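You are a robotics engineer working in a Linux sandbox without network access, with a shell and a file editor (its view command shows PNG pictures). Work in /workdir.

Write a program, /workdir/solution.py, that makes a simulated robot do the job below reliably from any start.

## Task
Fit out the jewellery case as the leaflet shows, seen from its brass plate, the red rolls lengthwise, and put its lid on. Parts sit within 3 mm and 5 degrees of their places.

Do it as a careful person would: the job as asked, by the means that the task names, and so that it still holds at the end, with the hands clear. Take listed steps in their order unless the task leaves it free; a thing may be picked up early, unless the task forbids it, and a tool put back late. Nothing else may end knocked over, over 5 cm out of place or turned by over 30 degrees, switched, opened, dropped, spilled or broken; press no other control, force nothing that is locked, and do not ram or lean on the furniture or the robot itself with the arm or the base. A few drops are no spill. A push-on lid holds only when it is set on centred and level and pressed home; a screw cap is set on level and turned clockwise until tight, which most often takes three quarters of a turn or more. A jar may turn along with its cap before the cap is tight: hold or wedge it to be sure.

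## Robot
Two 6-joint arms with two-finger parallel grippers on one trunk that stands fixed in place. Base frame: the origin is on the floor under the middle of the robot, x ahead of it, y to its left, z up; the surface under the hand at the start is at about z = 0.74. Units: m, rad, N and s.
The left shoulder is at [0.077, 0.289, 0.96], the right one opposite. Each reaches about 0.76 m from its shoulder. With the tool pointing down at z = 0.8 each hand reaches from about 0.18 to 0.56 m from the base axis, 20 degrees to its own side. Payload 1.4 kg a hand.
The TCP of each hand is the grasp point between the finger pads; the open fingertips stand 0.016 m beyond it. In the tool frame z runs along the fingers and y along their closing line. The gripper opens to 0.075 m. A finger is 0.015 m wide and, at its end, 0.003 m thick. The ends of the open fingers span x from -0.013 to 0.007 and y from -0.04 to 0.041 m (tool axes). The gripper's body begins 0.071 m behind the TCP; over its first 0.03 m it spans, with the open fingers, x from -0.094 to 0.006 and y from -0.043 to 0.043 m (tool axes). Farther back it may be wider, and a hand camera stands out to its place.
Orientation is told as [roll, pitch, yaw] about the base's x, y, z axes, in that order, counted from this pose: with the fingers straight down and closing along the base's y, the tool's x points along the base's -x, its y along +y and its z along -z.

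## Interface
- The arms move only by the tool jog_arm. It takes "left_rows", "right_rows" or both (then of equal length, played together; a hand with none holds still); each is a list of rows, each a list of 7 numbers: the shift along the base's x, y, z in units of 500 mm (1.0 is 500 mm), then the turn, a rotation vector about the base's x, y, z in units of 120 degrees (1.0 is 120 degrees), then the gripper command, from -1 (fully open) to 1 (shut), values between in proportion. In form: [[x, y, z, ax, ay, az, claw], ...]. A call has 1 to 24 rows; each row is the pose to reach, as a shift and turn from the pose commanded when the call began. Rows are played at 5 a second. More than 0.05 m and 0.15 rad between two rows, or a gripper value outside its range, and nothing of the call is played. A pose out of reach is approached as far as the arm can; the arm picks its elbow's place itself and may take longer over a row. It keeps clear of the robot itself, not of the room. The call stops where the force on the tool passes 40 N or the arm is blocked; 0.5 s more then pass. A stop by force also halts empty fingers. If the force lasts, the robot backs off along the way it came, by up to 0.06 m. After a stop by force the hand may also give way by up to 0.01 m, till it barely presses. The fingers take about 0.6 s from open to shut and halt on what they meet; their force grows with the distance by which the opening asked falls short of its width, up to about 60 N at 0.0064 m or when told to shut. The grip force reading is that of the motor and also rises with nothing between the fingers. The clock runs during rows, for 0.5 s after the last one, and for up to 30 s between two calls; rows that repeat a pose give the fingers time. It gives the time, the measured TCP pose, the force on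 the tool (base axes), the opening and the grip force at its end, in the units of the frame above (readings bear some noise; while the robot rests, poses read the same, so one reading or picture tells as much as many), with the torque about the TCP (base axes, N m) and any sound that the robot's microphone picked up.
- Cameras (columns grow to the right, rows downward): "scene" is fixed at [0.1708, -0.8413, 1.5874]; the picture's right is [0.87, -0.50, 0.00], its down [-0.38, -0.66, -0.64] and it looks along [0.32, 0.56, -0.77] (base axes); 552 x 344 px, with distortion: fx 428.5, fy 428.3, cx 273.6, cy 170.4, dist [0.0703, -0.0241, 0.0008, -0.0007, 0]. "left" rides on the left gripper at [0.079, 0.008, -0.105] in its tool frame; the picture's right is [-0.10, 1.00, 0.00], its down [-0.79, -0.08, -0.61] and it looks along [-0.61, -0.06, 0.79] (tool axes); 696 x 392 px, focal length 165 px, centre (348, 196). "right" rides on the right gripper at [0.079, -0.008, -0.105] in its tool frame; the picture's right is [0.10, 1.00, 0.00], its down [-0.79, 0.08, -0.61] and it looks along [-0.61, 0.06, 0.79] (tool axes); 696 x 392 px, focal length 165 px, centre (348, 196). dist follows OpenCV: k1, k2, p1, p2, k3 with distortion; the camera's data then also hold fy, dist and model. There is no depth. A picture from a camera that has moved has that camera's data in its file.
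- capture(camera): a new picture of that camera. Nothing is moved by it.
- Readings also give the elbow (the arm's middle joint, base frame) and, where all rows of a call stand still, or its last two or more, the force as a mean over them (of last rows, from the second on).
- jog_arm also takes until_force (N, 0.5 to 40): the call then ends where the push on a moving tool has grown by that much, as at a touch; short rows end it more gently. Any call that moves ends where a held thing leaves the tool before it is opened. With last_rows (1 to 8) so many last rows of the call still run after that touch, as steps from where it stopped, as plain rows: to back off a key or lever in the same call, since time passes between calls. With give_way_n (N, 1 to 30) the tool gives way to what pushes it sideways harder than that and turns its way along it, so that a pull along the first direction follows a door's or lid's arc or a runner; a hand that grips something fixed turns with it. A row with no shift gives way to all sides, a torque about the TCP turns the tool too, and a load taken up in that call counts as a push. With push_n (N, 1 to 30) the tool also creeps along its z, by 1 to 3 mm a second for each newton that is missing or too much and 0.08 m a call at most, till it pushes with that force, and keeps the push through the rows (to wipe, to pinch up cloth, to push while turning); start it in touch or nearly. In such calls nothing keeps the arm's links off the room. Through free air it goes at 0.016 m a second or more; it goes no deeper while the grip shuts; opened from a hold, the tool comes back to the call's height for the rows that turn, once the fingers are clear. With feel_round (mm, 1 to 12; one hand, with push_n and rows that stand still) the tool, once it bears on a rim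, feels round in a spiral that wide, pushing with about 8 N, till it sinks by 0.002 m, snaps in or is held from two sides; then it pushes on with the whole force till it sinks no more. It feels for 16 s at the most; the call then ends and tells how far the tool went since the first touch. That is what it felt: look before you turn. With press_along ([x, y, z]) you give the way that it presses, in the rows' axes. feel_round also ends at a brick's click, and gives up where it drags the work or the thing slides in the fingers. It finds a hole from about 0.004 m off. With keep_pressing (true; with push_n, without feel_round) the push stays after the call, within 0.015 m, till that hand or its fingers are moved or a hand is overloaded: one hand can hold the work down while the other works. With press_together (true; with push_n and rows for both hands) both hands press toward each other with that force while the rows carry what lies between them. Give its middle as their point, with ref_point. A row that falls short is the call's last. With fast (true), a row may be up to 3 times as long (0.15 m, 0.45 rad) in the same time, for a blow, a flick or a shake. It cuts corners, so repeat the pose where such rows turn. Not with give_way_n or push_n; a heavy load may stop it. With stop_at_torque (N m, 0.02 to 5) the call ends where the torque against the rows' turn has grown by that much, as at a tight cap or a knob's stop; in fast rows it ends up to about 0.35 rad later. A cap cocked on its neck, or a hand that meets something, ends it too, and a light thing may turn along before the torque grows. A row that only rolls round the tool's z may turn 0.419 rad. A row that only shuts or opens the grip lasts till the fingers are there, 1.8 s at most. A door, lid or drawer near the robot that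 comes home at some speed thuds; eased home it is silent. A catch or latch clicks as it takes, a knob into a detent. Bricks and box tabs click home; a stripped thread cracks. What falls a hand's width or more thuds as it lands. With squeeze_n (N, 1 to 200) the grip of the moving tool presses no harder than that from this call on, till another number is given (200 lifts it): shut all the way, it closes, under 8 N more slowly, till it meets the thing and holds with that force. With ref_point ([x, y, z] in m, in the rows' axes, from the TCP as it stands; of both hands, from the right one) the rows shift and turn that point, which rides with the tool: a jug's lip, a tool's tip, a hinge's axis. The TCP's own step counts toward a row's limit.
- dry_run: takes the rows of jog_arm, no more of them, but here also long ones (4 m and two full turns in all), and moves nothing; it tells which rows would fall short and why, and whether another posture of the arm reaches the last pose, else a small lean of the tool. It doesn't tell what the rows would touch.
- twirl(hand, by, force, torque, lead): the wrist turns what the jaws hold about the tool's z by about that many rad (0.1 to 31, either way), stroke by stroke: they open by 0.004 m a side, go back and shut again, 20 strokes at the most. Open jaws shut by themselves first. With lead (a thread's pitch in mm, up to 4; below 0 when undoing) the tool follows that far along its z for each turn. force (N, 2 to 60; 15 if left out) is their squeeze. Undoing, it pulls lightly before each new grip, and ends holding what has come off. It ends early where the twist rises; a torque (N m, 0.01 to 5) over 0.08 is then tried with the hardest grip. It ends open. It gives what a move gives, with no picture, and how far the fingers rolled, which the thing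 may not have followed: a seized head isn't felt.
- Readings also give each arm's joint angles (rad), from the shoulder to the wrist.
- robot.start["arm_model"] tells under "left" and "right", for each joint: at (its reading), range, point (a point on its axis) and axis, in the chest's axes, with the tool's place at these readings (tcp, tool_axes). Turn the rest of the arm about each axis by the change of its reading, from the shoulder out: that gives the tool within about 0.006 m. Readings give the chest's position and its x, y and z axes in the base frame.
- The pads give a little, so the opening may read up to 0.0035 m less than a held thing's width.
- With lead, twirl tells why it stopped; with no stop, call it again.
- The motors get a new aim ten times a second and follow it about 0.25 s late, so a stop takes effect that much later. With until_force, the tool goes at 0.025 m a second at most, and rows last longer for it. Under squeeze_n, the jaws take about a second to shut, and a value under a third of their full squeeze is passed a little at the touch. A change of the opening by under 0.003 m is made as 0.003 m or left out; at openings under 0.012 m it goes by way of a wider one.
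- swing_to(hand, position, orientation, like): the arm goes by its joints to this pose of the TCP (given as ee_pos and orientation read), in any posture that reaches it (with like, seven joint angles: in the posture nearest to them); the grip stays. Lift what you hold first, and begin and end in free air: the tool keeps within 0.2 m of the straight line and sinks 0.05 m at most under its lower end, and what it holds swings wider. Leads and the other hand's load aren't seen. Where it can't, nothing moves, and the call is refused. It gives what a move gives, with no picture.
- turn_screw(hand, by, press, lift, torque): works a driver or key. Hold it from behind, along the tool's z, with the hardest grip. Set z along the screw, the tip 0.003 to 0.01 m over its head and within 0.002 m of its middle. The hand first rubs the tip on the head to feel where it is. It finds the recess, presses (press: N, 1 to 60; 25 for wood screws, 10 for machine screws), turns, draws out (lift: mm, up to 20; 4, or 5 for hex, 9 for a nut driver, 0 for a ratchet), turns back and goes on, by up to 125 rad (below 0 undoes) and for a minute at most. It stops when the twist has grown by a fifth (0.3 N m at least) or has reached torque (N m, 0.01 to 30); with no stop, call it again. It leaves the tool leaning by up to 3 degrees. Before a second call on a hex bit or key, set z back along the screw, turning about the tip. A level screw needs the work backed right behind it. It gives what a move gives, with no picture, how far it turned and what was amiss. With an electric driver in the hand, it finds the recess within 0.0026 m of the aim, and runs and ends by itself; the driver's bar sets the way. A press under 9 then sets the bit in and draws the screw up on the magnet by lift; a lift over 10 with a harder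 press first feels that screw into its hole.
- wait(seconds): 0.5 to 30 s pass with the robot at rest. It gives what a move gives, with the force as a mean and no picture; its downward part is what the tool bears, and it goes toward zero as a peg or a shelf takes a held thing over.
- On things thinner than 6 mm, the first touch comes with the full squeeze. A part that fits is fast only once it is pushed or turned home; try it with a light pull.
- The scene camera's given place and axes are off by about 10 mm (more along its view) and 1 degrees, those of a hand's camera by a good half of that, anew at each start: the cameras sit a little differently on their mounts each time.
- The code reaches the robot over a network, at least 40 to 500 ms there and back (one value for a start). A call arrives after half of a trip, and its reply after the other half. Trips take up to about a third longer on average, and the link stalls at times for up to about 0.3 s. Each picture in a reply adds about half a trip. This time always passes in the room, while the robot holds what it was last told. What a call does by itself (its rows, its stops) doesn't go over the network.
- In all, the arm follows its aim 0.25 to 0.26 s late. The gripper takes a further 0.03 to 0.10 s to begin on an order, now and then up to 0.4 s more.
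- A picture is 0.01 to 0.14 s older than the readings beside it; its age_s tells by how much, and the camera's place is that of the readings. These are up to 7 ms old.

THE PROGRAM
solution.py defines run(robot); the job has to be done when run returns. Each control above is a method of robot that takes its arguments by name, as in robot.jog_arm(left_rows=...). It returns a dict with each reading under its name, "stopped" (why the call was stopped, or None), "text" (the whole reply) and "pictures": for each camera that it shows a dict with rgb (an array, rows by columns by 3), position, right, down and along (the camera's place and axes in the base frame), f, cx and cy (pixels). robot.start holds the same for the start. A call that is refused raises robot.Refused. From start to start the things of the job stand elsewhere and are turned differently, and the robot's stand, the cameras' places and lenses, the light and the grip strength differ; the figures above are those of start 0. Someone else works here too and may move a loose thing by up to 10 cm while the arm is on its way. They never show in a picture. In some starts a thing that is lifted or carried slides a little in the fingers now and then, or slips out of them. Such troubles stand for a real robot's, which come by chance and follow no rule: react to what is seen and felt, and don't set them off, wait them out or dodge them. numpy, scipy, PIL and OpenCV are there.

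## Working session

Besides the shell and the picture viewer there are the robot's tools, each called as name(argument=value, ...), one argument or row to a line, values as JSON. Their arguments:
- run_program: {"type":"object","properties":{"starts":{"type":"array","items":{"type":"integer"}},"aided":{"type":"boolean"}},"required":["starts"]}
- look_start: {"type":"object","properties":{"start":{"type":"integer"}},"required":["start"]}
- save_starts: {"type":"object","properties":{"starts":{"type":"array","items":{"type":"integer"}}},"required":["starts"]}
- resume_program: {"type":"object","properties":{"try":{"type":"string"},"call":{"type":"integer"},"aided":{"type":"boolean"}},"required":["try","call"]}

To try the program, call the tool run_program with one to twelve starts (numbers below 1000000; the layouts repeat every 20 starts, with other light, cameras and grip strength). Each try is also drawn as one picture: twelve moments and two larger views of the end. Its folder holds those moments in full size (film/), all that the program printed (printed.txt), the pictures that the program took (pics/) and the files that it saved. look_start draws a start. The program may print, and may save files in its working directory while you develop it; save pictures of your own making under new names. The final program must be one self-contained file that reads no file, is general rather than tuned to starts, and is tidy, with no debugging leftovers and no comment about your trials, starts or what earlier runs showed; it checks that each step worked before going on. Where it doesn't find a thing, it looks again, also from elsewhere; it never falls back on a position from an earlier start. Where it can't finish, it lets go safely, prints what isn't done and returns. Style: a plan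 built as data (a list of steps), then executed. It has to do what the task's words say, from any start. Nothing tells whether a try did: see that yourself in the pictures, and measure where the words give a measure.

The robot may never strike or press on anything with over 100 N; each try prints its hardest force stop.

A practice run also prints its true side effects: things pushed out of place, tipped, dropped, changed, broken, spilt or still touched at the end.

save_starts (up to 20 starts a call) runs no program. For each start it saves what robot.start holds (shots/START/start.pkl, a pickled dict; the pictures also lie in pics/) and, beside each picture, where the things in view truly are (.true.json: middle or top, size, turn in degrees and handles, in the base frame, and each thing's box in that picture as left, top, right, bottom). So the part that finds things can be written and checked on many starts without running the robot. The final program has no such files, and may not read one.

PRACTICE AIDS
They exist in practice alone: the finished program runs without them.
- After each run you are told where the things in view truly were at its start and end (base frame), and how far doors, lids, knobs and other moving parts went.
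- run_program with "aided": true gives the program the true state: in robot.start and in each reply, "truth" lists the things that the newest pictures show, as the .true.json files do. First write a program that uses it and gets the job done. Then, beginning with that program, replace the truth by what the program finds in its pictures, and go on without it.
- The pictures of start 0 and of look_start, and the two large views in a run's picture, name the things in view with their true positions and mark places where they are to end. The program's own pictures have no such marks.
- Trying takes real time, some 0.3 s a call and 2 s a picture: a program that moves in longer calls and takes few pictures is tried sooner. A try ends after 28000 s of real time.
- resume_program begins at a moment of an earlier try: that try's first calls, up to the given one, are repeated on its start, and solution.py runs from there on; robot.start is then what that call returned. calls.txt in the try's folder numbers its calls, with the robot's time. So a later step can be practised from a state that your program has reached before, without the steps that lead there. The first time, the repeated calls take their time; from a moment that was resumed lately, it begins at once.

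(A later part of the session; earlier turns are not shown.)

```bash
cd /workdir; cat src/a_geom.py src/b_shapes.py
```

```text
import contextlib
import itertools
import math
from dataclasses import dataclass, field, replace

import cv2
import numpy as np
from scipy import ndimage
from scipy.optimize import least_squares
from scipy.spatial.transform import Rotation
from scipy.special import expit

MM = 0.001
DEG = math.pi / 180
TABLE_Z = 0.74
UP = np.array([0.0, 0.0, 1.0])
TOOL_DOWN = np.diag([-1.0, 1.0, -1.0])


# ---------------------------------------------------------------- geometry

def rot(vector):
    return cv2.Rodrigues(np.asarray(vector, float))[0]


def rotvec(matrix):
    return Rotation.from_matrix(matrix).as_rotvec()


def frame(position=(0, 0, 0), matrix=None):
    pose = np.eye(4)
    pose[:3, 3] = position
    if matrix is not None:
        pose[:3, :3] = matrix
    return pose


def upright(x, y, z, yaw=0.0):
    return frame((x, y, z), rot((0, 0, yaw)))


def inverse(pose):
    return frame(-pose[:3, :3].T @ pose[:3, 3], pose[:3, :3].T)


def apply(pose, points):
    return np.asarray(points, float) @ pose[:3, :3].T + pose[:3, 3]


def nudge(twist):
    """The pose of a shift and a rotation vector, six numbers in all."""
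    return frame(twist[:3], rot(twist[3:]))


def twist_of(pose):
    return np.concatenate([pose[:3, 3], rotvec(pose[:3, :3])])


def shifted(pose, shift):
    return frame(pose[:3, 3] + shift, pose[:3, :3])


def raised(pose, height):
    return shifted(pose, UP * height)


def yaw_of(pose):
    return math.atan2(pose[1, 0], pose[0, 0])


def tilt_of(pose):
    return math.acos(np.clip(pose[2, 2], -1, 1))


def unit(vectors):
    return vectors / np.maximum(np.linalg.norm(vectors, axis=-1, keepdims=True), 1e-12)


def wrap(angle, period=2 * math.pi):
    return (angle + period / 2) % period - period / 2


class Kinematics:
    """Forward and closed-form inverse kinematics of one arm, from the robot's own arm model."""

    JOINTS = [0, 1, 3, 4, 5, 6]
    HOME = np.array([0, 0, 1, 1, 1, 0]) * math.pi / 2    # arm ahead, tool straight down

    def __init__(self, model, chest):
        self.zero = np.array(model["at"])[self.JOINTS]
        self.limits = np.array(model["range"])[self.JOINTS]
        self.points = np.array(model["point"])[self.JOINTS] + chest
        self.axes = unit(np.array(model["axis"])[self.JOINTS])
        self.tool = frame(np.array(model["tcp"]) + chest, rot(rotvec(np.array(model["tool_axes"]).T)))
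        self.tool, self.axes, self.points = self.chain(self.HOME)
        self.zero = self.HOME
        self.base = self.points[0]
        wrist = np.array([*self.points[5, :2], self.points[4, 2]])
        self.wrist_in_tool = apply(inverse(self.tool), wrist)
        self.links = [(b - a)[[0, 2]] for a, b in zip(self.points[1:4], [*self.points[2:4], wrist])]

    def chain(self, q):
        """The tool's pose, and each joint's axis and a point on it."""
        matrix, shift, axes, points = np.eye(3), np.zeros(3), [], []
        for axis, point, angle in zip(self.axes, self.points, q - self.zero):
            axes.append(matrix @ axis)
            points.append(matrix @ point + shift)
            matrix = matrix @ rot(axis * angle)
            shift = points[-1] - matrix @ point
        return frame(shift, matrix) @ self.tool, np.array(axes), np.array(points)

    def forward(self, q):
        return self.chain(q)[0]

    def jacobian(self, q):
        pose, axes, points = self.chain(q)
        return np.vstack([np.cross(axes, pose[:3, 3] - points).T, axes.T])

    def solve(self, pose):
        """Joint angles with the elbow up, or None where the pose is too far away."""
        wrist = apply(pose, self.wrist_in_tool) - self.base
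        bearing = math.atan2(wrist[1], wrist[0])
        local = rot((0, 0, -bearing)) @ pose[:3, :3] @ self.tool[:3, :3].T
        pitch = math.atan2(local[0, 2], local[2, 2])
        side = -math.asin(np.clip(local[1, 2], -1, 1))
        roll = math.atan2(local[1, 0], local[1, 1])
        upper, fore, hand = (math.hypot(*link) for link in self.links)
        shoulder = self.points[1] - self.base
        out = math.hypot(wrist[0], wrist[1]) - shoulder[0] + hand * math.sin(pitch)
        high = wrist[2] - shoulder[2] + hand * math.cos(pitch)
        cosine = (out ** 2 + high ** 2 - upper ** 2 - fore ** 2) / (2 * upper * fore)
        if abs(cosine) >= 1:
            return None
        bend = math.acos(cosine)
        lean = math.atan2(out, high) - math.atan2(fore * math.sin(bend), upper + fore * cosine)
        q2 = lean - math.atan2(*self.links[0])
        q3 = lean + bend - math.atan2(*self.links[1]) - q2
        return self.HOME + [bearing * np.sign(self.axes[0, 2]), q2, q3, pitch - q2 - q3,
                            side * np.sign(self.axes[4, 0]), roll * np.sign(self.axes[5, 2])]

    def margin(self, q):
        """How far, in rad, the joints are from their limits and the elbow from straight."""
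        if q is None:
            return -1.0
        bend = q[2] - self.HOME[2] + math.atan2(*self.links[1]) - math.atan2(*self.links[0])
        return min((q - self.limits[:, 0]).min(), (self.limits[:, 1] - q).min(), 0.5 * (bend - 0.22))


# ---------------------------------------------------------------- what the things look like

# hue (degrees), its half width and the least saturation, in the plane of log(R/G) and log(B/G)
HUES = {"red": (7, 17, 0.25), "green": (-150, 17, 0.2), "blue": (113, 18, 0.32),
        "walnut": (-31, 15, 0.14), "beech": (-60, 14, 0.1), "brass": (-70, 16, 0.3)}
# weights of R, G and B whose sum steps up where a thing of that colour begins
TINTS = {"red": (0.4, -1.0, 0.0), "green": (-1.0, 0.6, -0.2), "blue": (-0.55, -0.6, 0.55),
         "walnut": (1.5, -1.0, -0.5), "light": (0.45, 0.45, 0.1), "dark": (-0.45, -0.45, -0.1),
         "beech": (0.9, 0.3, -1.15), "lining": (0.0, 0.2, 0.8)}

RIM = 30.4 * MM           # top of the case's liner, and of the dividers in it
FLOOR = 6.3 * MM
LEDGE = 21.4 * MM         # top of the walnut wall, where the lid rests
PITCH = 29.64 * MM        # half the distance between two cells
LINER = np.array([86.6, 57.0]) * MM    # half the room inside the liner


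@dataclass(eq=False)
class Shape:
    """A rigid thing, about the middle of its underside, with x along its length."""

    name: str
    size: np.ndarray
    period: float                  # the least turn after which it looks the same
    colour: str
    paint: list                    # (colour, x, y, half length, half width) in mm, seen from above
    level: float                   # the height at which that pattern shows
    boxes: np.ndarray              # its solid parts, each by two corners
    edges: np.ndarray              # rows of point, direction, way inward and tint
    lumps: list = field(default_factory=list)    # convex clouds of points whose outline shows


def line(a, b, inward, tint, count, trim=1.5):
    """Rows for points along an edge from a to b, given in mm."""
    a, b = np.array(a, float), np.array(b, float)
    length = np.linalg.norm(b - a)
    along = np.linspace(trim, length - trim, count) if count > 1 else np.array([length / 2])
    points = (a + np.outer(along / length, b - a)) * MM
    return np.hstack([points, np.tile([*(b - a) / length, *inward, *TINTS[tint]], (count, 1))])


def face(x0, x1, y0, y1, z, tint, counts, sides="snwe", inward=1):
    """The chosen edges of a level rectangle; inward is -1 for a hole."""
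    ends = {"s": ((x0, y0, z), (x1, y0, z), (0, inward, 0), tint, counts[0]),
            "n": ((x0, y1, z), (x1, y1, z), (0, -inward, 0), tint, counts[0]),
            "w": ((x0, y0, z), (x0, y1, z), (inward, 0, 0), tint, counts[1]),
            "e": ((x1, y0, z), (x1, y1, z), (-inward, 0, 0), tint, counts[1])}
    return np.vstack([line(*ends[side]) for side in sides])


def corners(low, high):
    return np.array(list(itertools.product(*zip(low, high))), float)


def rounded_box(low, high, radius):
    """Points on the corners of a box with rounded edges, given in mm."""
    octant = unit(np.array([(i, j, 4.0 - i - j) for i in range(5) for j in range(5 - i)]))
    centres = corners(np.add(low, radius), np.subtract(high, radius))
    signs = corners((-1, -1, -1), (1, 1, 1))
    return np.vstack([centre + radius * sign * octant for centre, sign in zip(centres, signs)]) * MM


def case_shape():
    rim, floor, ledge, pitch, (inner_x, inner_y) = RIM / MM, FLOOR / MM, LEDGE / MM, PITCH / MM, LINER / MM
    outer_x, outer_y, liner, slot = 99.0, 69.3, 3.6, 3.2
    edges = [face(-outer_x, outer_x, -outer_y, outer_y, ledge, "walnut", (25, 18)),
             face(-outer_x, outer_x, -outer_y, outer_y, 0, "dark", (12, 8)),
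             face(-inner_x, inner_x, -inner_y, inner_y, floor, "lining", (20, 14))]
    boxes = []
    for side in (-1, 1):
        y0, y1 = sorted((side * inner_y, side * (inner_y + liner)))
        for x0, x1, sides in ((-inner_x, -pitch - slot, "sne"), (slot - pitch, pitch - slot, "snwe"),
                              (pitch + slot, inner_x, "snw")):
            edges.append(face(x0, x1, y0, y1, rim, "light", (10, 2), sides))
            boxes.append(((x0, y0, 0), (x1, y1, rim)))
        x0, x1 = sorted((side * inner_x, side * (inner_x + liner)))
        for y0, y1, sides in ((-inner_y, -slot, "nwe"), (slot, inner_y, "swe")):
            edges.append(face(x0, x1, y0, y1, rim, "light", (2, 10), sides))
            boxes.append(((x0, y0, 0), (x1, y1, rim)))
        y0, y1 = sorted((side * (inner_y + liner), side * outer_y))
        x0, x1 = sorted((side * (inner_x + liner), side * outer_x))
        boxes += [((-outer_x, y0, 0), (outer_x, y1, ledge)), ((x0, -outer_y, 0), (x1, outer_y, ledge))]
    paint = [("walnut", 0, 0, 102, 72), ("beech", 0, 0, 90, 60)]
    return Shape("case", np.array([198, 138.6, rim]) * MM, math.pi, "walnut", paint, 20 * MM,
                 np.array(boxes) * MM, np.vstack(edges))


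def lid_shape():
    outer_y, top, window_x, window_y, bar = 69.5, 23.0, 83.5, 54.1, 8.8
    edges = [face(-99, 99, -outer_y, outer_y, top, "walnut", (30, 20)),
             face(-99, 99, -outer_y, outer_y, 0, "dark", (14, 10)),
             face(-window_x, window_x, bar, window_y, top, "walnut", (20, 7), inward=-1),
             face(-window_x, window_x, -window_y, -bar, top, "walnut", (20, 7), inward=-1)]
    boxes = [((-99, -outer_y, 0), (99, -window_y, top)), ((-99, window_y, 0), (99, outer_y, top)),
             ((-99, -outer_y, 0), (-window_x, outer_y, top)), ((window_x, -outer_y, 0), (99, outer_y, top)),
             ((-99, -bar, 15), (99, bar, top)), ((-11, -11, top), (11, 11, 49))]
    paint = [("walnut", 0, 0, 102, 72), (None, 0, 0, 80, 50), ("walnut", 0, 0, 90, 9)]
    return Shape("lid", np.array([198, 138.6, 48]) * MM, math.pi, "walnut", paint, 18 * MM,
                 np.array(boxes) * MM, np.vstack(edges))


def divider_shape(name, length, notches, from_above):
    cuts = [-length / 2, *(x + side * 3.2 for x in notches for side in (-1, 1)), length / 2]
    spans = list(zip(cuts[::2], cuts[1::2]))
    edges = [face(x0, x1, -2.5, 2.5, 24, "light", (int((x1 - x0) / 4), 4))
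             for x0, x1 in (spans if from_above else [(cuts[0], cuts[-1])])]
    spine = 0 if from_above else 12
    lumps = [corners((x0, -2.5, z0), (x1, 2.5, z1)) * MM
             for x0, x1, z0, z1 in [(*span, 0, 24) for span in spans] + [(cuts[1], cuts[-2], spine, spine + 12)]]
    box = np.array([(-length / 2, -2.5, 0), (length / 2, 2.5, 24)]) * MM
    return Shape(name, np.array([length, 5, 24]) * MM, math.pi, "beech", [("beech", 0, 0, length / 2, 7)],
                 12 * MM, box[None], np.vstack(edges), lumps)


def lying_shape(divider):
    """A divider that has fallen over, with its top toward +y."""
    return Shape("lying " + divider.name, divider.size[[0, 2, 1]], 2 * math.pi, "beech",
                 [("beech", 0, 0, divider.size[0] / 2 / MM, 13)], 5 * MM, np.sort(apply(FALLEN, divider.boxes), 1),
                 divider.edges[:0], [apply(FALLEN, lump) for lump in divider.lumps])


def rack_shape(dividers):
    """The rack as it looks with these (shape, pose) of dividers in it."""
    edges = [np.hstack([shape.edges[:, :3] + pose[:3, 3], shape.edges[:, 3:]]) for shape, pose in dividers]
    paint = [("beech", 0, 0, 56, 50)]
    paint += [("beech", *pose[:2, 3] / MM, shape.size[0] / 2 / MM, 7) for shape, pose in dividers]
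    return Shape("rack", np.array([100, 104, 12]) * MM, 2 * math.pi, "beech", paint, 17 * MM,
                 np.array([((-50, -52, 0), (50, 52, 8))]) * MM, np.vstack(edges))


def aspects(shape):
    """The ways in which a shape may show: a divider by its colour against the table, by its light top against wood."""
    if shape in DIVIDERS:
        return [replace(shape, edges=shape.edges[abs(shape.edges[:, 4]) > 0.5]), replace(shape, lumps=[])]
    return [shape, replace(shape, colour="light")] if shape in LYING.values() else [shape]


def pad_shape(name, colour, period, lumps):
    return Shape(name, np.array([53, 53, 34]) * MM, period, colour, [(colour, 0, 0, 29, 29)], 19 * MM,
                 np.array([((-26.5, -26.5, 0), (26.5, 26.5, 34))]) * MM, np.zeros((0, 12)),
                 [rounded_box(*lump) for lump in lumps])


def fingers_shape():
    """The outline of the open fingers in the tool's frame, as their own camera sees it."""
    edges = []
    for side in (-1, 1):
        tip, knee, root = (6.7, side * 40.0, 16), (7.1, side * 44.3, -10.6), (7.2, side * 56.5, -40)
        front, back, heel = (6.7, side * 37.5, 16), (-5.7, side * 37.5, 16), (-31.8, side * 37.5, -20)
        edges += [line(tip, knee, (0, -side, 0), "dark", 12, 3), line(knee, root, (0, -side, 0), "dark", 16, 3),
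                  line(back, heel, (0, side, 0), "dark", 20, 3), line(front, back, (0, side, 0), "dark", 4, 3),
                  line(front, tip, (0, 0, -1), "dark", 3, 1)]
    return Shape("fingers", np.zeros(3), 2 * math.pi, "dark", [], 0.0, np.zeros((0, 2, 3)), np.vstack(edges))


FINGERS = fingers_shape()
CASE = case_shape()
LID = lid_shape()
LONG = divider_shape("long divider", 179, (-PITCH / MM, PITCH / MM), True)
SHORT = divider_shape("short divider", 120, (0,), False)
DIVIDERS = (LONG, SHORT)
FALLEN = frame((0, -12 * MM, 2.5 * MM), rot((-90 * DEG, 0, 0)))    # a divider's pose in its lying shape's frame
LYING = {shape: lying_shape(shape) for shape in DIVIDERS}
RACKED = [(shape, upright(0, y * MM, 5 * MM)) for shape, y in ((SHORT, -40), (SHORT, 0), (LONG, 40))]
RACK = rack_shape(RACKED)
GREEN = pad_shape("green cushion", "green", math.pi / 2, [((-26.5, -26.5, 0), (26.5, 26.5, 34), 5.4)])
BLUE = pad_shape("blue pad", "blue", math.pi / 2, [((-26.5, -26.5, 0), (26.5, 26.5, 34), 1.7)])
RED = pad_shape("red pad", "red", math.pi, [((-26.5, -26.5, 0), (26.5, 26.5, 26), 1.1)]
                + [((-26.5, y - 8.5, 14), (26.5, y + 8.5, 34.2), 5.5) for y in (-17.9, 0, 17.9)])
PADS = (RED, GREEN, BLUE)
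```

```bash
cd /workdir; cat src/c_vision.py src/d_arm.py
```

```text
# ---------------------------------------------------------------- seeing

SAMPLES = np.random.default_rng(0).normal(size=(1500, 6))
SAMPLES[0] = 0


def sample(image, pixels, how=cv2.INTER_CUBIC):
    pixels = pixels.astype(np.float32)
    return cv2.remap(image, pixels[..., 0], pixels[..., 1], how, borderMode=cv2.BORDER_REPLICATE)


def hidden(eye, points, boxes, margin):
    """Which of the points have one of the boxes, grown by the margin, between them and the eye."""
    way = eye - points
    way = np.where(abs(way) < 1e-9, 1e-9, way)[:, None]
    low = (boxes[None, :, 0] - margin - points[:, None]) / way
    high = (boxes[None, :, 1] + margin - points[:, None]) / way
    enter, leave = np.minimum(low, high).max(2), np.maximum(low, high).min(2)
    return ((enter < leave) & (leave > 0) & (enter < 1)).any(1)


@dataclass
class Sighting:
    pose: np.ndarray
    share: float     # of the edge points in sight, those that the picture bears out
    count: int       # their number
    certainty: np.ndarray = None    # the inverse of the pose's covariance, from the picture alone


class View:
    """One picture of a hand's camera, with the camera's pose and what the hand covers."""

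    def __init__(self, image, focal, centre):
        self.image, self.focal, self.centre = image, focal, np.array(centre)
        self.camera, self.tool, self.joints, self.opening = np.eye(4), np.eye(4), None, None
        self.covered = np.zeros(image.shape[:2], np.uint8)
        logs = np.log(cv2.GaussianBlur(image, (0, 0), 0.8) + 8)
        red, blue = logs[..., 0] - logs[..., 1], logs[..., 2] - logs[..., 1]
        self.hue, self.saturation = np.degrees(np.arctan2(blue, red)), np.hypot(red, blue)

    def project(self, points):
        return points[..., :2] / np.maximum(points[..., 2:], 0.005) * self.focal + self.centre

    def pixels(self, points):
        return self.project(apply(inverse(self.camera), points))

    def cover(self, points):
        hull = cv2.convexHull(np.round(self.pixels(points)).astype(np.int32))
        cv2.fillConvexPoly(self.covered, hull, 1)
        cv2.polylines(self.covered, [hull], True, 1, 6)

    def shows(self, pixels):
        size = np.array(self.covered.shape[::-1])
        index = np.clip(np.round(pixels), 0, size - 1).astype(int)
        return ((pixels > 3) & (pixels < size - 4)).all(-1) & (self.covered[index[..., 1], index[..., 0]] == 0)

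    def colour(self, name):
        """For each pixel, from 0 to 1, how well it has that colour."""
        hue, width, least = HUES[name]
        return (np.clip((width - abs(wrap(self.hue - hue, 360))) / 8 + 0.5, 0, 1)
                * np.clip((self.saturation / least - 1) / 0.6 + 0.5, 0, 1)).astype(np.float32)

    def outline(self, shape, local):
        """Edge rows along the outline of the shape's lumps, at a pose in the camera's frame."""
        rings = []
        for lump in shape.lumps:
            pixels = self.project(apply(local, lump))
            order = cv2.convexHull(pixels.astype(np.float32), returnPoints=False)[:, 0]
            order = np.append(order, order[0])
            rings.append((lump[order], pixels[order]))
        rows = [np.zeros((0, 12))]
        for ring, pixels in rings:
            run = np.append(0, np.cumsum(np.linalg.norm(np.diff(pixels, axis=0), axis=1)))
            at = np.interp(np.linspace(0, run[-1], 90, endpoint=False), run, np.arange(len(run)))
            index = np.minimum(at.astype(int), len(ring) - 2)
            step = ring[index + 1] - ring[index]
            points = ring[index] + (at - index)[:, None] * step
            spots = self.project(apply(local, points))
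            free = np.ones(len(points), bool)
            for _, other in rings:
                if other is not pixels:
                    normals = unit(np.diff(other, axis=0)) @ [[0, 1], [-1, 0]]
                    free &= ((spots[:, None] - other[:-1]) * normals).sum(2).min(1) < 0.02
            tint = np.tile(TINTS[shape.colour], (len(points), 1))
            rows.append(np.hstack([points, unit(step), unit(ring.mean(0) - points), tint])[free])
        return np.vstack(rows)

    def edges(self, shape, pose, others):
        """The shape's edges in sight: points in the camera's frame, pixels, inward normals, tints."""
        local = inverse(self.camera) @ pose
        rows = shape.edges[~hidden(inverse(local)[:3, 3], shape.edges[:, :3], shape.boxes, -0.2 * MM)]
        rows = np.vstack([rows, self.outline(shape, local)])
        for other_pose, boxes in others:
            into = inverse(other_pose)
            rows = rows[~hidden(apply(into, self.camera[:3, 3]), apply(into @ pose, rows[:, :3]), boxes, 0.4 * MM)]
        points = apply(local, rows[:, :3])
        keep = self.shows(self.project(points)) & (points[:, 2] > 0.02)
        rows, points = rows[keep], points[keep]
        pixels = self.project(points)
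        along, inward = (self.project(points + rows[:, k:k + 3] @ local[:3, :3].T * 1e-4) - pixels for k in (3, 6))
        normals = unit(along) @ [[0, 1], [-1, 0]]
        return points, pixels, normals * np.sign((normals * inward).sum(1))[:, None], rows[:, 9:]

    def slopes(self, pixels, normals, tints, reach):
        """How steeply each edge's tint rises, every half pixel along its normal."""
        steps = np.arange(-2 * reach - 1.5, 2 * reach + 2) / 2
        spots = pixels[:, None] + steps[:, None] * normals[:, None]
        aside = (normals @ [[0, 1], [-1, 0]])[:, None]
        values = (sum(sample(self.image, spots + k * aside) for k in (-1, 0, 1)) * tints[:, None]).sum(2) / 3
        return (values[:, 3:] - values[:, :-3]) / 1.5

    def leverage(self, points, normals, about):
        """Pixels along each normal for each shift and turn in the frame about."""
        local = inverse(self.camera) @ about
        slant = -(normals * points[:, :2]).sum(1, keepdims=True) / points[:, 2:]
        pull = np.hstack([normals, slant]) * self.focal / points[:, 2:]
        return np.hstack([pull @ local[:3, :3], np.cross(points - local[:3, 3], pull) @ local[:3, :3]])

    def fit(self, shape, guess, spread, others=(), about=None):
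        """Lay the shape's edges on the picture's; spread is the doubt about the guess, in the frame about."""
        about = guess if about is None else about
        rest, spread = inverse(about) @ guess, np.asarray(spread, float)
        twist, bloom, good = np.zeros(6), 0.0, np.zeros(0, bool)
        for scale in (1.0, 0.5, 0.25, 0.12, 0, 0, 0, 0):
            moved = about @ nudge(twist)
            points, pixels, normals, tints = self.edges(shape, moved @ rest, others)
            if len(points) < 8:
                return Sighting(guess, 0.0, 0)
            lever = self.leverage(points, normals, moved)
            if scale:
                twist = twist + self.vote(pixels, normals, tints, lever, twist / spread, spread, scale)
                continue
            offsets, found = self.nearest_steps(pixels, normals, tints)
            design = np.hstack([lever, np.ones((len(lever), 1))])
            stiff = np.append(0.5 / spread, 3.0) ** 2
            change = np.append(np.zeros(6), bloom)
            for width in (1.2, 0.7, 0.5):
                weights = found / (1 + ((design @ change - offsets) / width) ** 2)
                change = np.linalg.solve(design.T * weights @ design + np.diag(stiff),
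                                         design.T * weights @ offsets - stiff * np.append(twist, 0.1))
            good = found & (abs(design @ change - offsets) < 0.7)
            twist, bloom = twist + change[:6], change[6]
        pose = nudge(twist_of(about @ nudge(twist) @ rest))
        return Sighting(pose, float(good.mean()), int(good.sum()), lever[good].T @ lever[good])

    def vote(self, pixels, normals, tints, lever, so_far, spread, scale):
        """Of many trial moves, the one that brings most edges onto a rise of their tint."""
        shifts = (SAMPLES * spread * scale) @ lever.T
        typical = float(np.median(shifts.std(0)))
        if typical < 0.5:
            return np.zeros(6)
        reach = int(min(3 * typical + 3, 60))
        slopes = np.maximum(self.slopes(pixels, normals, tints, reach) - 1.5, 0)
        proof = ndimage.maximum_filter1d(slopes / (slopes + 8), 2 * int(typical / 4) + 1, axis=1)
        proof = ndimage.gaussian_filter1d(proof, 0.5 + typical / 4, axis=1)
        proof[:, [0, -1]] = 0
        index = np.clip(np.round(2 * (shifts + reach)).astype(int), 0, 4 * reach)
        scores = proof[np.arange(len(pixels)), index].mean(1) - 0.003 * ((so_far + SAMPLES * scale) ** 2).sum(1)
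        return SAMPLES[scores.argmax()] * spread * scale

    def nearest_steps(self, pixels, normals, tints, reach=3):
        """How far along its normal each edge really lies, and whether it shows at all."""
        slopes = self.slopes(pixels, normals, tints, reach)
        before, here, after = slopes[:, :-2], slopes[:, 1:-1], slopes[:, 2:]
        steps = np.arange(1 - 2 * reach, 2 * reach) / 2
        peaks = ((here >= before) & (here > after) & (here > 3)) * np.sqrt(abs(here)) * np.exp(-steps ** 2 / 8)
        pick = np.arange(len(pixels)), peaks.argmax(1)
        curve = np.minimum(before[pick] - 2 * here[pick] + after[pick], -1e-6)
        found = peaks[pick] > 0
        return np.where(found, steps[pick[1]] + 0.25 * (before[pick] - after[pick]) / curve, 0), found

    def candidates(self, shape, low, high, count):
        """The likeliest upright poses of the shape in a rectangle of the table, by its colours."""
        cell, reach = 4 * MM, np.hypot(*shape.size[:2]) / 2 + 0.03
        xs, ys = (np.arange(a - reach, b + reach, cell) for a, b in zip(low, high))
        ground = np.stack([*np.meshgrid(xs, ys, indexing="ij"), np.full((len(xs), len(ys)), TABLE_Z + shape.level)], -1)
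        pixels = self.pixels(ground)
        shown = self.shows(pixels)
        names = {patch[0] for patch in shape.paint} - {None}
        maps = {name: (sample(self.colour(name), pixels, cv2.INTER_LINEAR) - 0.3) * shown for name in names}
        ticks = np.arange(-int(reach / cell), int(reach / cell) + 1) * cell / MM
        grid = np.stack(np.meshgrid(ticks, ticks, indexing="ij"), -1)
        yaws = np.arange(0, shape.period - 0.01, 10 * DEG)
        scores = []
        for yaw in yaws:
            local = grid @ rot((0, 0, yaw))[:2, :2]
            marks = {name: np.zeros(grid.shape[:2], bool) for name in names}
            near = np.zeros(grid.shape[:2], bool)
            for colour, x, y, half_x, half_y in shape.paint:
                out = (abs(local - (x, y)) - (half_x, half_y)).max(-1)
                near |= out < 24
                for name in names:
                    marks[name][out < 0] = name == colour
            total = 0
            for name, mark in marks.items():
                around = near & ~ndimage.binary_dilation(mark, iterations=2)
                kernel = mark / mark.sum() - around / around.sum()
                total = total + cv2.filter2D(maps[name], -1, kernel.astype(np.float32), borderType=cv2.BORDER_CONSTANT)
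            scores.append(total / len(names))
        best, turn = np.max(scores, 0), np.argmax(scores, 0)
        best[((ground[..., :2] < low) | (ground[..., :2] > high)).any(-1)] = 0
        found = []
        while len(found) < count and best.max() > 0.25:
            spot = np.unravel_index(best.argmax(), best.shape)
            found.append((float(best[spot]), upright(*ground[spot][:2], TABLE_Z, yaws[turn[spot]])))
            best[np.linalg.norm(ground - ground[spot], axis=-1) < 0.055] = 0
        return found


# ---------------------------------------------------------------- one arm

OPEN = 75 * MM
TIP = 16 * MM                                         # the fingertips beyond the TCP
LAG = np.array([5, 23, 14, 10, 12, 8]) * 1e-3         # by how much friction makes each joint trail its command
STIFFNESS = np.array([80, 80, 80, 10, 10, 10])        # of the joints, in N m a rad
SHOULDER = np.array([0, 1, 0, 0, 0, 0])
WRIST = np.array([0, 0, 0, 1, 1, 1])
SHAKE = np.repeat((2.0, -1.7, 1.4, -1.2, 1.0, -0.8, 0.0), 2)    # a dying wobble, in units of that lag
FINGER = [np.array(part) * MM for part in (
    [(7, 0, 16), (7, 2.5, 16), (-6, 0, 16), (7, 7.5, -13), (7, 0, -13), (-27, 0, -13)],
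    [(7, 7.5, -13), (7, 0, -13), (-27, 0, -13), (7, 26, -56), (7, 0, -56), (-70, 0, -56)])]
PALM = np.vstack([corners((-74, -66, -71), (9, 66, -55)), corners((-94, -43, -100), (6, 43, -71))]) * MM


class Trouble(Exception):
    """A step did not work."""


def claw_for(opening):
    return float(np.clip(1 - 2 * opening / OPEN, -1, 1))


def hand_parts(opening):
    """The fingers and the palm as convex clouds of points in the tool's frame."""
    return [(part + (0, opening / 2, 0)) * (1, side, 1) for part in FINGER for side in (-1, 1)] + [PALM]


def split_turn(matrix):
    """A tool's orientation as a heading and a lean (a level rotation vector) under that heading."""
    x, y, z, w = Rotation.from_matrix(matrix @ TOOL_DOWN).as_quat()
    heading = 2 * math.atan2(z, w)
    return heading, rotvec(rot((0, 0, -heading)) @ matrix @ TOOL_DOWN)


def tool_turn(heading, lean=0.0, roll=0.0):
    """The tool's orientation; with a lean above zero the fingers point away from the camera."""
    return rot((0, 0, heading)) @ rot((roll, 0, 0)) @ rot((0, -lean, 0)) @ TOOL_DOWN


class Arm:
    """An arm with its gripper and camera. Poses are true ones, joint angles are as the motors read them."""

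    def __init__(self, robot, side):
        self.robot, self.side, self.reply = robot, side, robot.start
        self.model = Kinematics(robot.start["arm_model"][side], np.array(robot.start["chest position"]))
        self.offsets, self.skew = np.zeros(6), np.eye(4)    # what the readings miss, at the joints and the tool
        self.bias, self.lag = np.zeros(6), LAG               # what the commands add against sag and friction
        self.command, self.claw, self.squeeze, self.load = self.read_pose(), -1.0, 200.0, 0.0
        picture = robot.start["pictures"][side]
        self.given_mount = self.mount = inverse(self.command) @ self.given_camera(picture)
        colours = picture["rgb"][:len(picture["rgb"]) // 2].reshape(-1, 3) + 1.0
        light = colours.mean(1)
        self.white = np.median((colours / light[:, None])[light >= np.percentile(light, 70)], 0)

    # ---- readings

    def read_pose(self):
        turn = Rotation.from_euler("xyz", self.reply[self.side + "_orientation"]).as_matrix()
        return frame(self.reply[self.side + "_ee_pos"], turn @ TOOL_DOWN)

    def joints_at(self, read_pose):
        solved = self.model.solve(read_pose)
        read = np.array(self.reply[self.side + "_joint angles"])[self.model.JOINTS]
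        return read if solved is None else 0.65 * solved + 0.35 * read

    @property
    def joints(self):
        return self.joints_at(self.read_pose())

    @property
    def pose(self):
        return self.forward(self.joints)

    @property
    def opening(self):
        return self.reply[self.side + "_grip_width"]

    def forward(self, joints):
        return self.model.forward(joints + self.offsets) @ self.skew

    def solve(self, pose):
        joints = self.model.solve(pose @ inverse(self.skew))
        return None if joints is None else joints - self.offsets

    def margin(self, pose):
        return self.model.margin(self.solve(pose))

    # ---- pictures

    @staticmethod
    def given_camera(picture):
        axes = np.array([picture["right"], picture["down"], picture["along"]]).T
        return frame(picture["position"], rot(rotvec(axes)))

    def look(self):
        picture = self.robot.capture(camera=self.side)["pictures"][self.side]
        view = View((picture["rgb"] / self.white).astype(np.float32), picture["f"],
                    (picture["cx"] - 0.5, picture["cy"] - 0.5))
        view.joints = self.joints_at(self.given_camera(picture) @ inverse(self.given_mount))
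        view.opening = self.opening
        return self.situate(view)

    def situate(self, view):
        """Give a view of this arm its camera's pose, and mark what the hand covers."""
        view.tool = self.forward(view.joints)
        view.camera = view.tool @ self.mount
        view.covered[:] = 0
        for part in hand_parts(view.opening):
            view.cover(apply(view.tool, part))
        return view

    def find_mount(self, views):
        """Where the camera sits on the hand, from the open fingers, which all its pictures share."""
        mean = View(np.mean([view.image for view in views], 0), views[0].focal, views[0].centre)
        spread = (4 * MM, 4 * MM, 8 * MM, 0.007, 0.007, 0.007)
        fits = (mean.fit(FINGERS, frame((0, 0, depth)) @ inverse(self.given_mount), spread, about=np.eye(4))
                for depth in (0, -8 * MM, 8 * MM))
        self.mount = inverse(max(fits, key=lambda fit: fit.share).pose)

    # ---- moving

    def play(self, commands):
        """Command these joint angles in turn, with sag made up for, in as few calls as their number allows."""
        poses, last = [], self.command
        for joints in commands:
            joints = joints + self.bias + self.load * self.model.jacobian(joints)[2] / STIFFNESS
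            pose = self.model.forward(np.clip(joints, self.model.limits[:, 0] + 0.01, self.model.limits[:, 1] - 0.01))
            step = twist_of(inverse(last) @ pose)
            count = int(max(np.linalg.norm(step[:3]) / 0.048, np.linalg.norm(step[3:]) / 0.145)) + 1
            poses += [last @ nudge(step * k / count) for k in range(1, count)] + [pose]
            last = pose
        for first in range(0, len(poses), 24):
            batch = poses[first:first + 24]
            rows = [[*((pose[:3, 3] - self.command[:3, 3]) / 0.5).tolist(),
                     *(rotvec(pose[:3, :3] @ self.command[:3, :3].T) / (120 * DEG)).tolist(), self.claw]
                    for pose in batch]
            try:
                self.reply = self.robot.jog_arm(**{self.side + "_rows": rows}, squeeze_n=self.squeeze)
            except self.robot.Refused as refusal:
                raise Trouble(f"a move of the {self.side} arm was refused: {refusal}") from None
            if self.reply["stopped"] or "out of reach" in self.reply["text"]:
                reason = self.reply["stopped"] or "out of reach"
                self.reset()
                raise Trouble(f"the {self.side} arm's move ended early: {reason}")
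            self.command = batch[-1]

    def follow(self, path):
        """Go through these joint angles, with each command ahead by what friction takes."""
        leads = self.lag * np.tanh(np.diff([self.joints, *path], axis=0) / 0.002)
        self.play(np.vstack([path + leads, path[-1] + np.outer((1, 1, 0), leads[-1])]))

    def learn(self, path):
        """Correct sag and friction by what the joints have missed that went slowly but far along this path."""
        if len(path) > 2 and abs(path[-1] - path[-2]).max() < 0.06:
            way = path[-1] - path[-3]
            ways = np.sign(way) * (abs(way) > LAG) * (1 - WRIST)
            miss = np.clip(path[-1] - self.joints, -0.012, 0.012) * abs(ways)
            self.bias = np.where(ways, np.clip(self.bias + 0.25 * miss, -0.5 * LAG, 0.5 * LAG), self.bias)
            self.lag = np.clip(self.lag + 0.25 * miss * ways, 0.6 * LAG, 1.5 * LAG)

    def stretch(self, start, goal, pace):
        """Joint angles along a straight way, turning the way round that the wrist allows."""
        first, last = self.solve(start), self.solve(goal)
        if self.model.margin(last) < 0:
            raise Trouble(f"the {self.side} arm does not reach {goal[:3, 3].round(3)}")
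        (heading, lean), (end_heading, end_lean) = split_turn(start[:3, :3]), split_turn(goal[:3, :3])
        rough = 0 if first is None else (last - first)[[0, 5]] @ np.sign(self.model.axes[[0, 5], 2])
        turn = rough + wrap(end_heading - heading - rough)
        way = goal[:3, 3] - start[:3, 3]
        count = int(max(np.linalg.norm(way) / pace, math.hypot(turn, *(end_lean - lean)) / 0.12)) + 1
        stations, path = [0], [self.joints if first is None else first]
        for station in range(1, count + 1):
            share = station / count
            matrix = rot((0, 0, heading + share * turn)) @ rot(lean + share * (end_lean - lean)) @ TOOL_DOWN
            joints = self.solve(frame(start[:3, 3] + share * way, matrix))
            if station == count or self.model.margin(joints) > 0.02:
                stations.append(station)
                path.append(joints)
        return np.array([np.interp(range(1, count + 1), stations, angles) for angles in zip(*path)]).T

    def move(self, *poses, pace=0.03):
        stops = [self.pose, *poses]
        path = [joints for a, b in zip(stops, stops[1:]) for joints in self.stretch(a, b, pace)]
        self.follow(path)
        self.learn(path)

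    def travel(self, goal, height, front):
        """Go over the things with the TCP at that height, and turn only nearer to the robot than x = front."""
        start = self.pose
        ends = [raised(pose, max(height - pose[2, 3], 0)) for pose in (start, goal)]
        step = twist_of(inverse(ends[0]) @ ends[1])
        far = np.linalg.norm(step[:3]) > 0.06 or np.linalg.norm(step[3:]) > 0.3
        inner = [shifted(pose, (front - pose[0, 3], 0, 0)) for pose in ends if far and pose[0, 3] > front + 0.01]
        self.move(*(pose for pose in (ends[0], *inner, ends[1]) if self.margin(pose) > 0), goal)

    def rates(self, joints, point):
        """How each joint moves and turns a point that rides with the tool."""
        rates = self.model.jacobian(joints + self.offsets)
        return np.vstack([rates[:3] + np.cross(rates[3:].T, point - self.forward(joints)[:3, 3]).T, rates[3:]])

    def small_move(self, grasp, goal, start=None):
        """Joint angles that give the held part the goal's place and heading, by the shoulder's lift and the wrist."""
        joints, free, hold = self.joints if start is None else start, [1, 3, 4, 5], inverse(grasp)
        for _ in range(3):
            part = self.forward(joints) @ hold
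            rates = self.rates(joints, part[:3, 3])[np.ix_([0, 1, 2, 5], free)]
            miss = np.append((goal - part)[:3, 3], wrap(yaw_of(goal) - yaw_of(part)))
            joints[free] += np.clip(np.linalg.lstsq(rates, miss, rcond=0.01)[0], -0.1, 0.1)
        return joints

    def shake_to(self, joints):
        """Bring the wrist to these angles in free air: a dying wobble leaves it in the middle of its friction."""
        self.play(np.where(WRIST, joints + np.outer(SHAKE, LAG), self.joints))
        miss = (joints - self.joints) * WRIST
        self.bias = np.clip(self.bias + miss * np.clip(abs(miss) / 0.012, 0.2, 0.7), -2 * LAG, 2 * LAG)

    def lower(self, point, depth):
        """Lower a point that rides with the tool by the shoulder alone: that far, or till it rests on something."""
        start = self.joints
        rate = -self.rates(start, point)[2, 1]
        turn, lead = SHOULDER * depth / rate, SHOULDER * self.lag * np.sign(rate)
        self.play(start + lead + np.outer((0.25, 0.5, 0.75, 1, 1, 1), turn))
        if (start + turn - self.joints)[1] * rate > 3 * MM:
            self.play(start + turn + np.outer((1.3, 1.6, 1.6), lead))
        self.relax()

    def press(self, joints, point, forces):
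        """Ease toward these angles, the wrist trembling free of its friction, and push at a point with each force."""
        start = self.joints
        shares = np.minimum(np.arange(1, len(forces) + 1) / 3, 1)[:, None]
        tremble = np.append(1.7 * (-1) ** np.arange(len(forces) - 1), 0)[:, None] * LAG * WRIST
        lead = self.lag * np.tanh((joints - start) / 0.002) * (1 - WRIST)
        give = forces @ self.rates(start, point)[:3] / STIFFNESS
        self.play(start + shares * (joints - start) + lead + tremble + give)

    def relax(self):
        """Let the arm rest where it is, pressing on nothing."""
        self.play([self.joints] * 2)

    def grip(self, opening, squeeze=200.0, load=0.0):
        self.claw, self.squeeze, self.load = claw_for(opening), squeeze, load
        self.play([self.joints] * 7)

    def rise(self, height):
        """Go straight up by that much, or as far as the arm reaches."""
        poses = [raised(self.pose, share * height) for share in (1, 0.7, 0.4)]
        for pose in [pose for pose in poses if self.margin(pose) > 0.02][:1]:
            self.move(pose, pace=0.01)

    def reset(self):
        """Make the commanded pose known again after a move that has ended early."""
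        self.command = self.read_pose()
        if not self.reply["stopped"]:
            angles = Rotation.from_matrix(self.command[:3, :3] @ TOOL_DOWN).as_euler("xyz")
            with contextlib.suppress(self.robot.Refused):
                self.reply = self.robot.swing_to(hand=self.side, position=self.command[:3, 3].tolist(),
                                                 orientation=angles.tolist())


def calibrate(arms, records):
    """Fit what the arms' readings miss, so that each thing stands level in one place in all views.

    A record is (arm, view, shape, sighting).
    """
    shapes = list(dict.fromkeys(shape for _, _, shape, _ in records))
    places = [max((fit for _, _, seen, fit in records if seen is shape), key=lambda fit: fit.count).pose
              for shape in shapes]
    least = np.diag(np.array([0.8 * MM] * 3 + [0.004] * 3) ** 2)
    terms = []
    for arm, view, shape, fit in records:
        doubt = np.linalg.inv(fit.certainty + np.eye(6)) + least * (np.linalg.norm((view.camera - fit.pose)[:3, 3]) / 0.22) ** 2
        terms.append((arms.index(arm), view.joints, arm.mount @ inverse(view.camera) @ fit.pose, shapes.index(shape),
                      np.linalg.cholesky(np.linalg.inv(doubt)).T))
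    usual = np.tile([0.04] * 6 + [1.5 * MM] * 3 + [0.012] * 3, len(arms))

    def misses(values):
        errors, spots = values[:len(usual)].reshape(-1, 12), values[len(usual):].reshape(-1, 3)
        skews = [nudge(error[6:]) for error in errors]
        intos = [inverse(upright(x, y, TABLE_Z, yaw)) for x, y, yaw in spots]
        rows = [weight @ twist_of(intos[thing] @ arms[k].model.forward(joints + errors[k, :6]) @ skews[k] @ local)
                for k, joints, local, thing, weight in terms]
        return np.concatenate([row / (1 + row @ row / 30) ** 0.35 for row in rows] + [values[:len(usual)] / usual])

    start = np.concatenate([np.append(arm.offsets, twist_of(arm.skew)) for arm in arms]
                           + [(*place[:2, 3], yaw_of(place)) for place in places])
    values = least_squares(misses, start, x_scale="jac", max_nfev=25).x
    for arm, error in zip(arms, values[:len(usual)].reshape(-1, 12)):
        arm.offsets, arm.skew = error[:6], nudge(error[6:])
```

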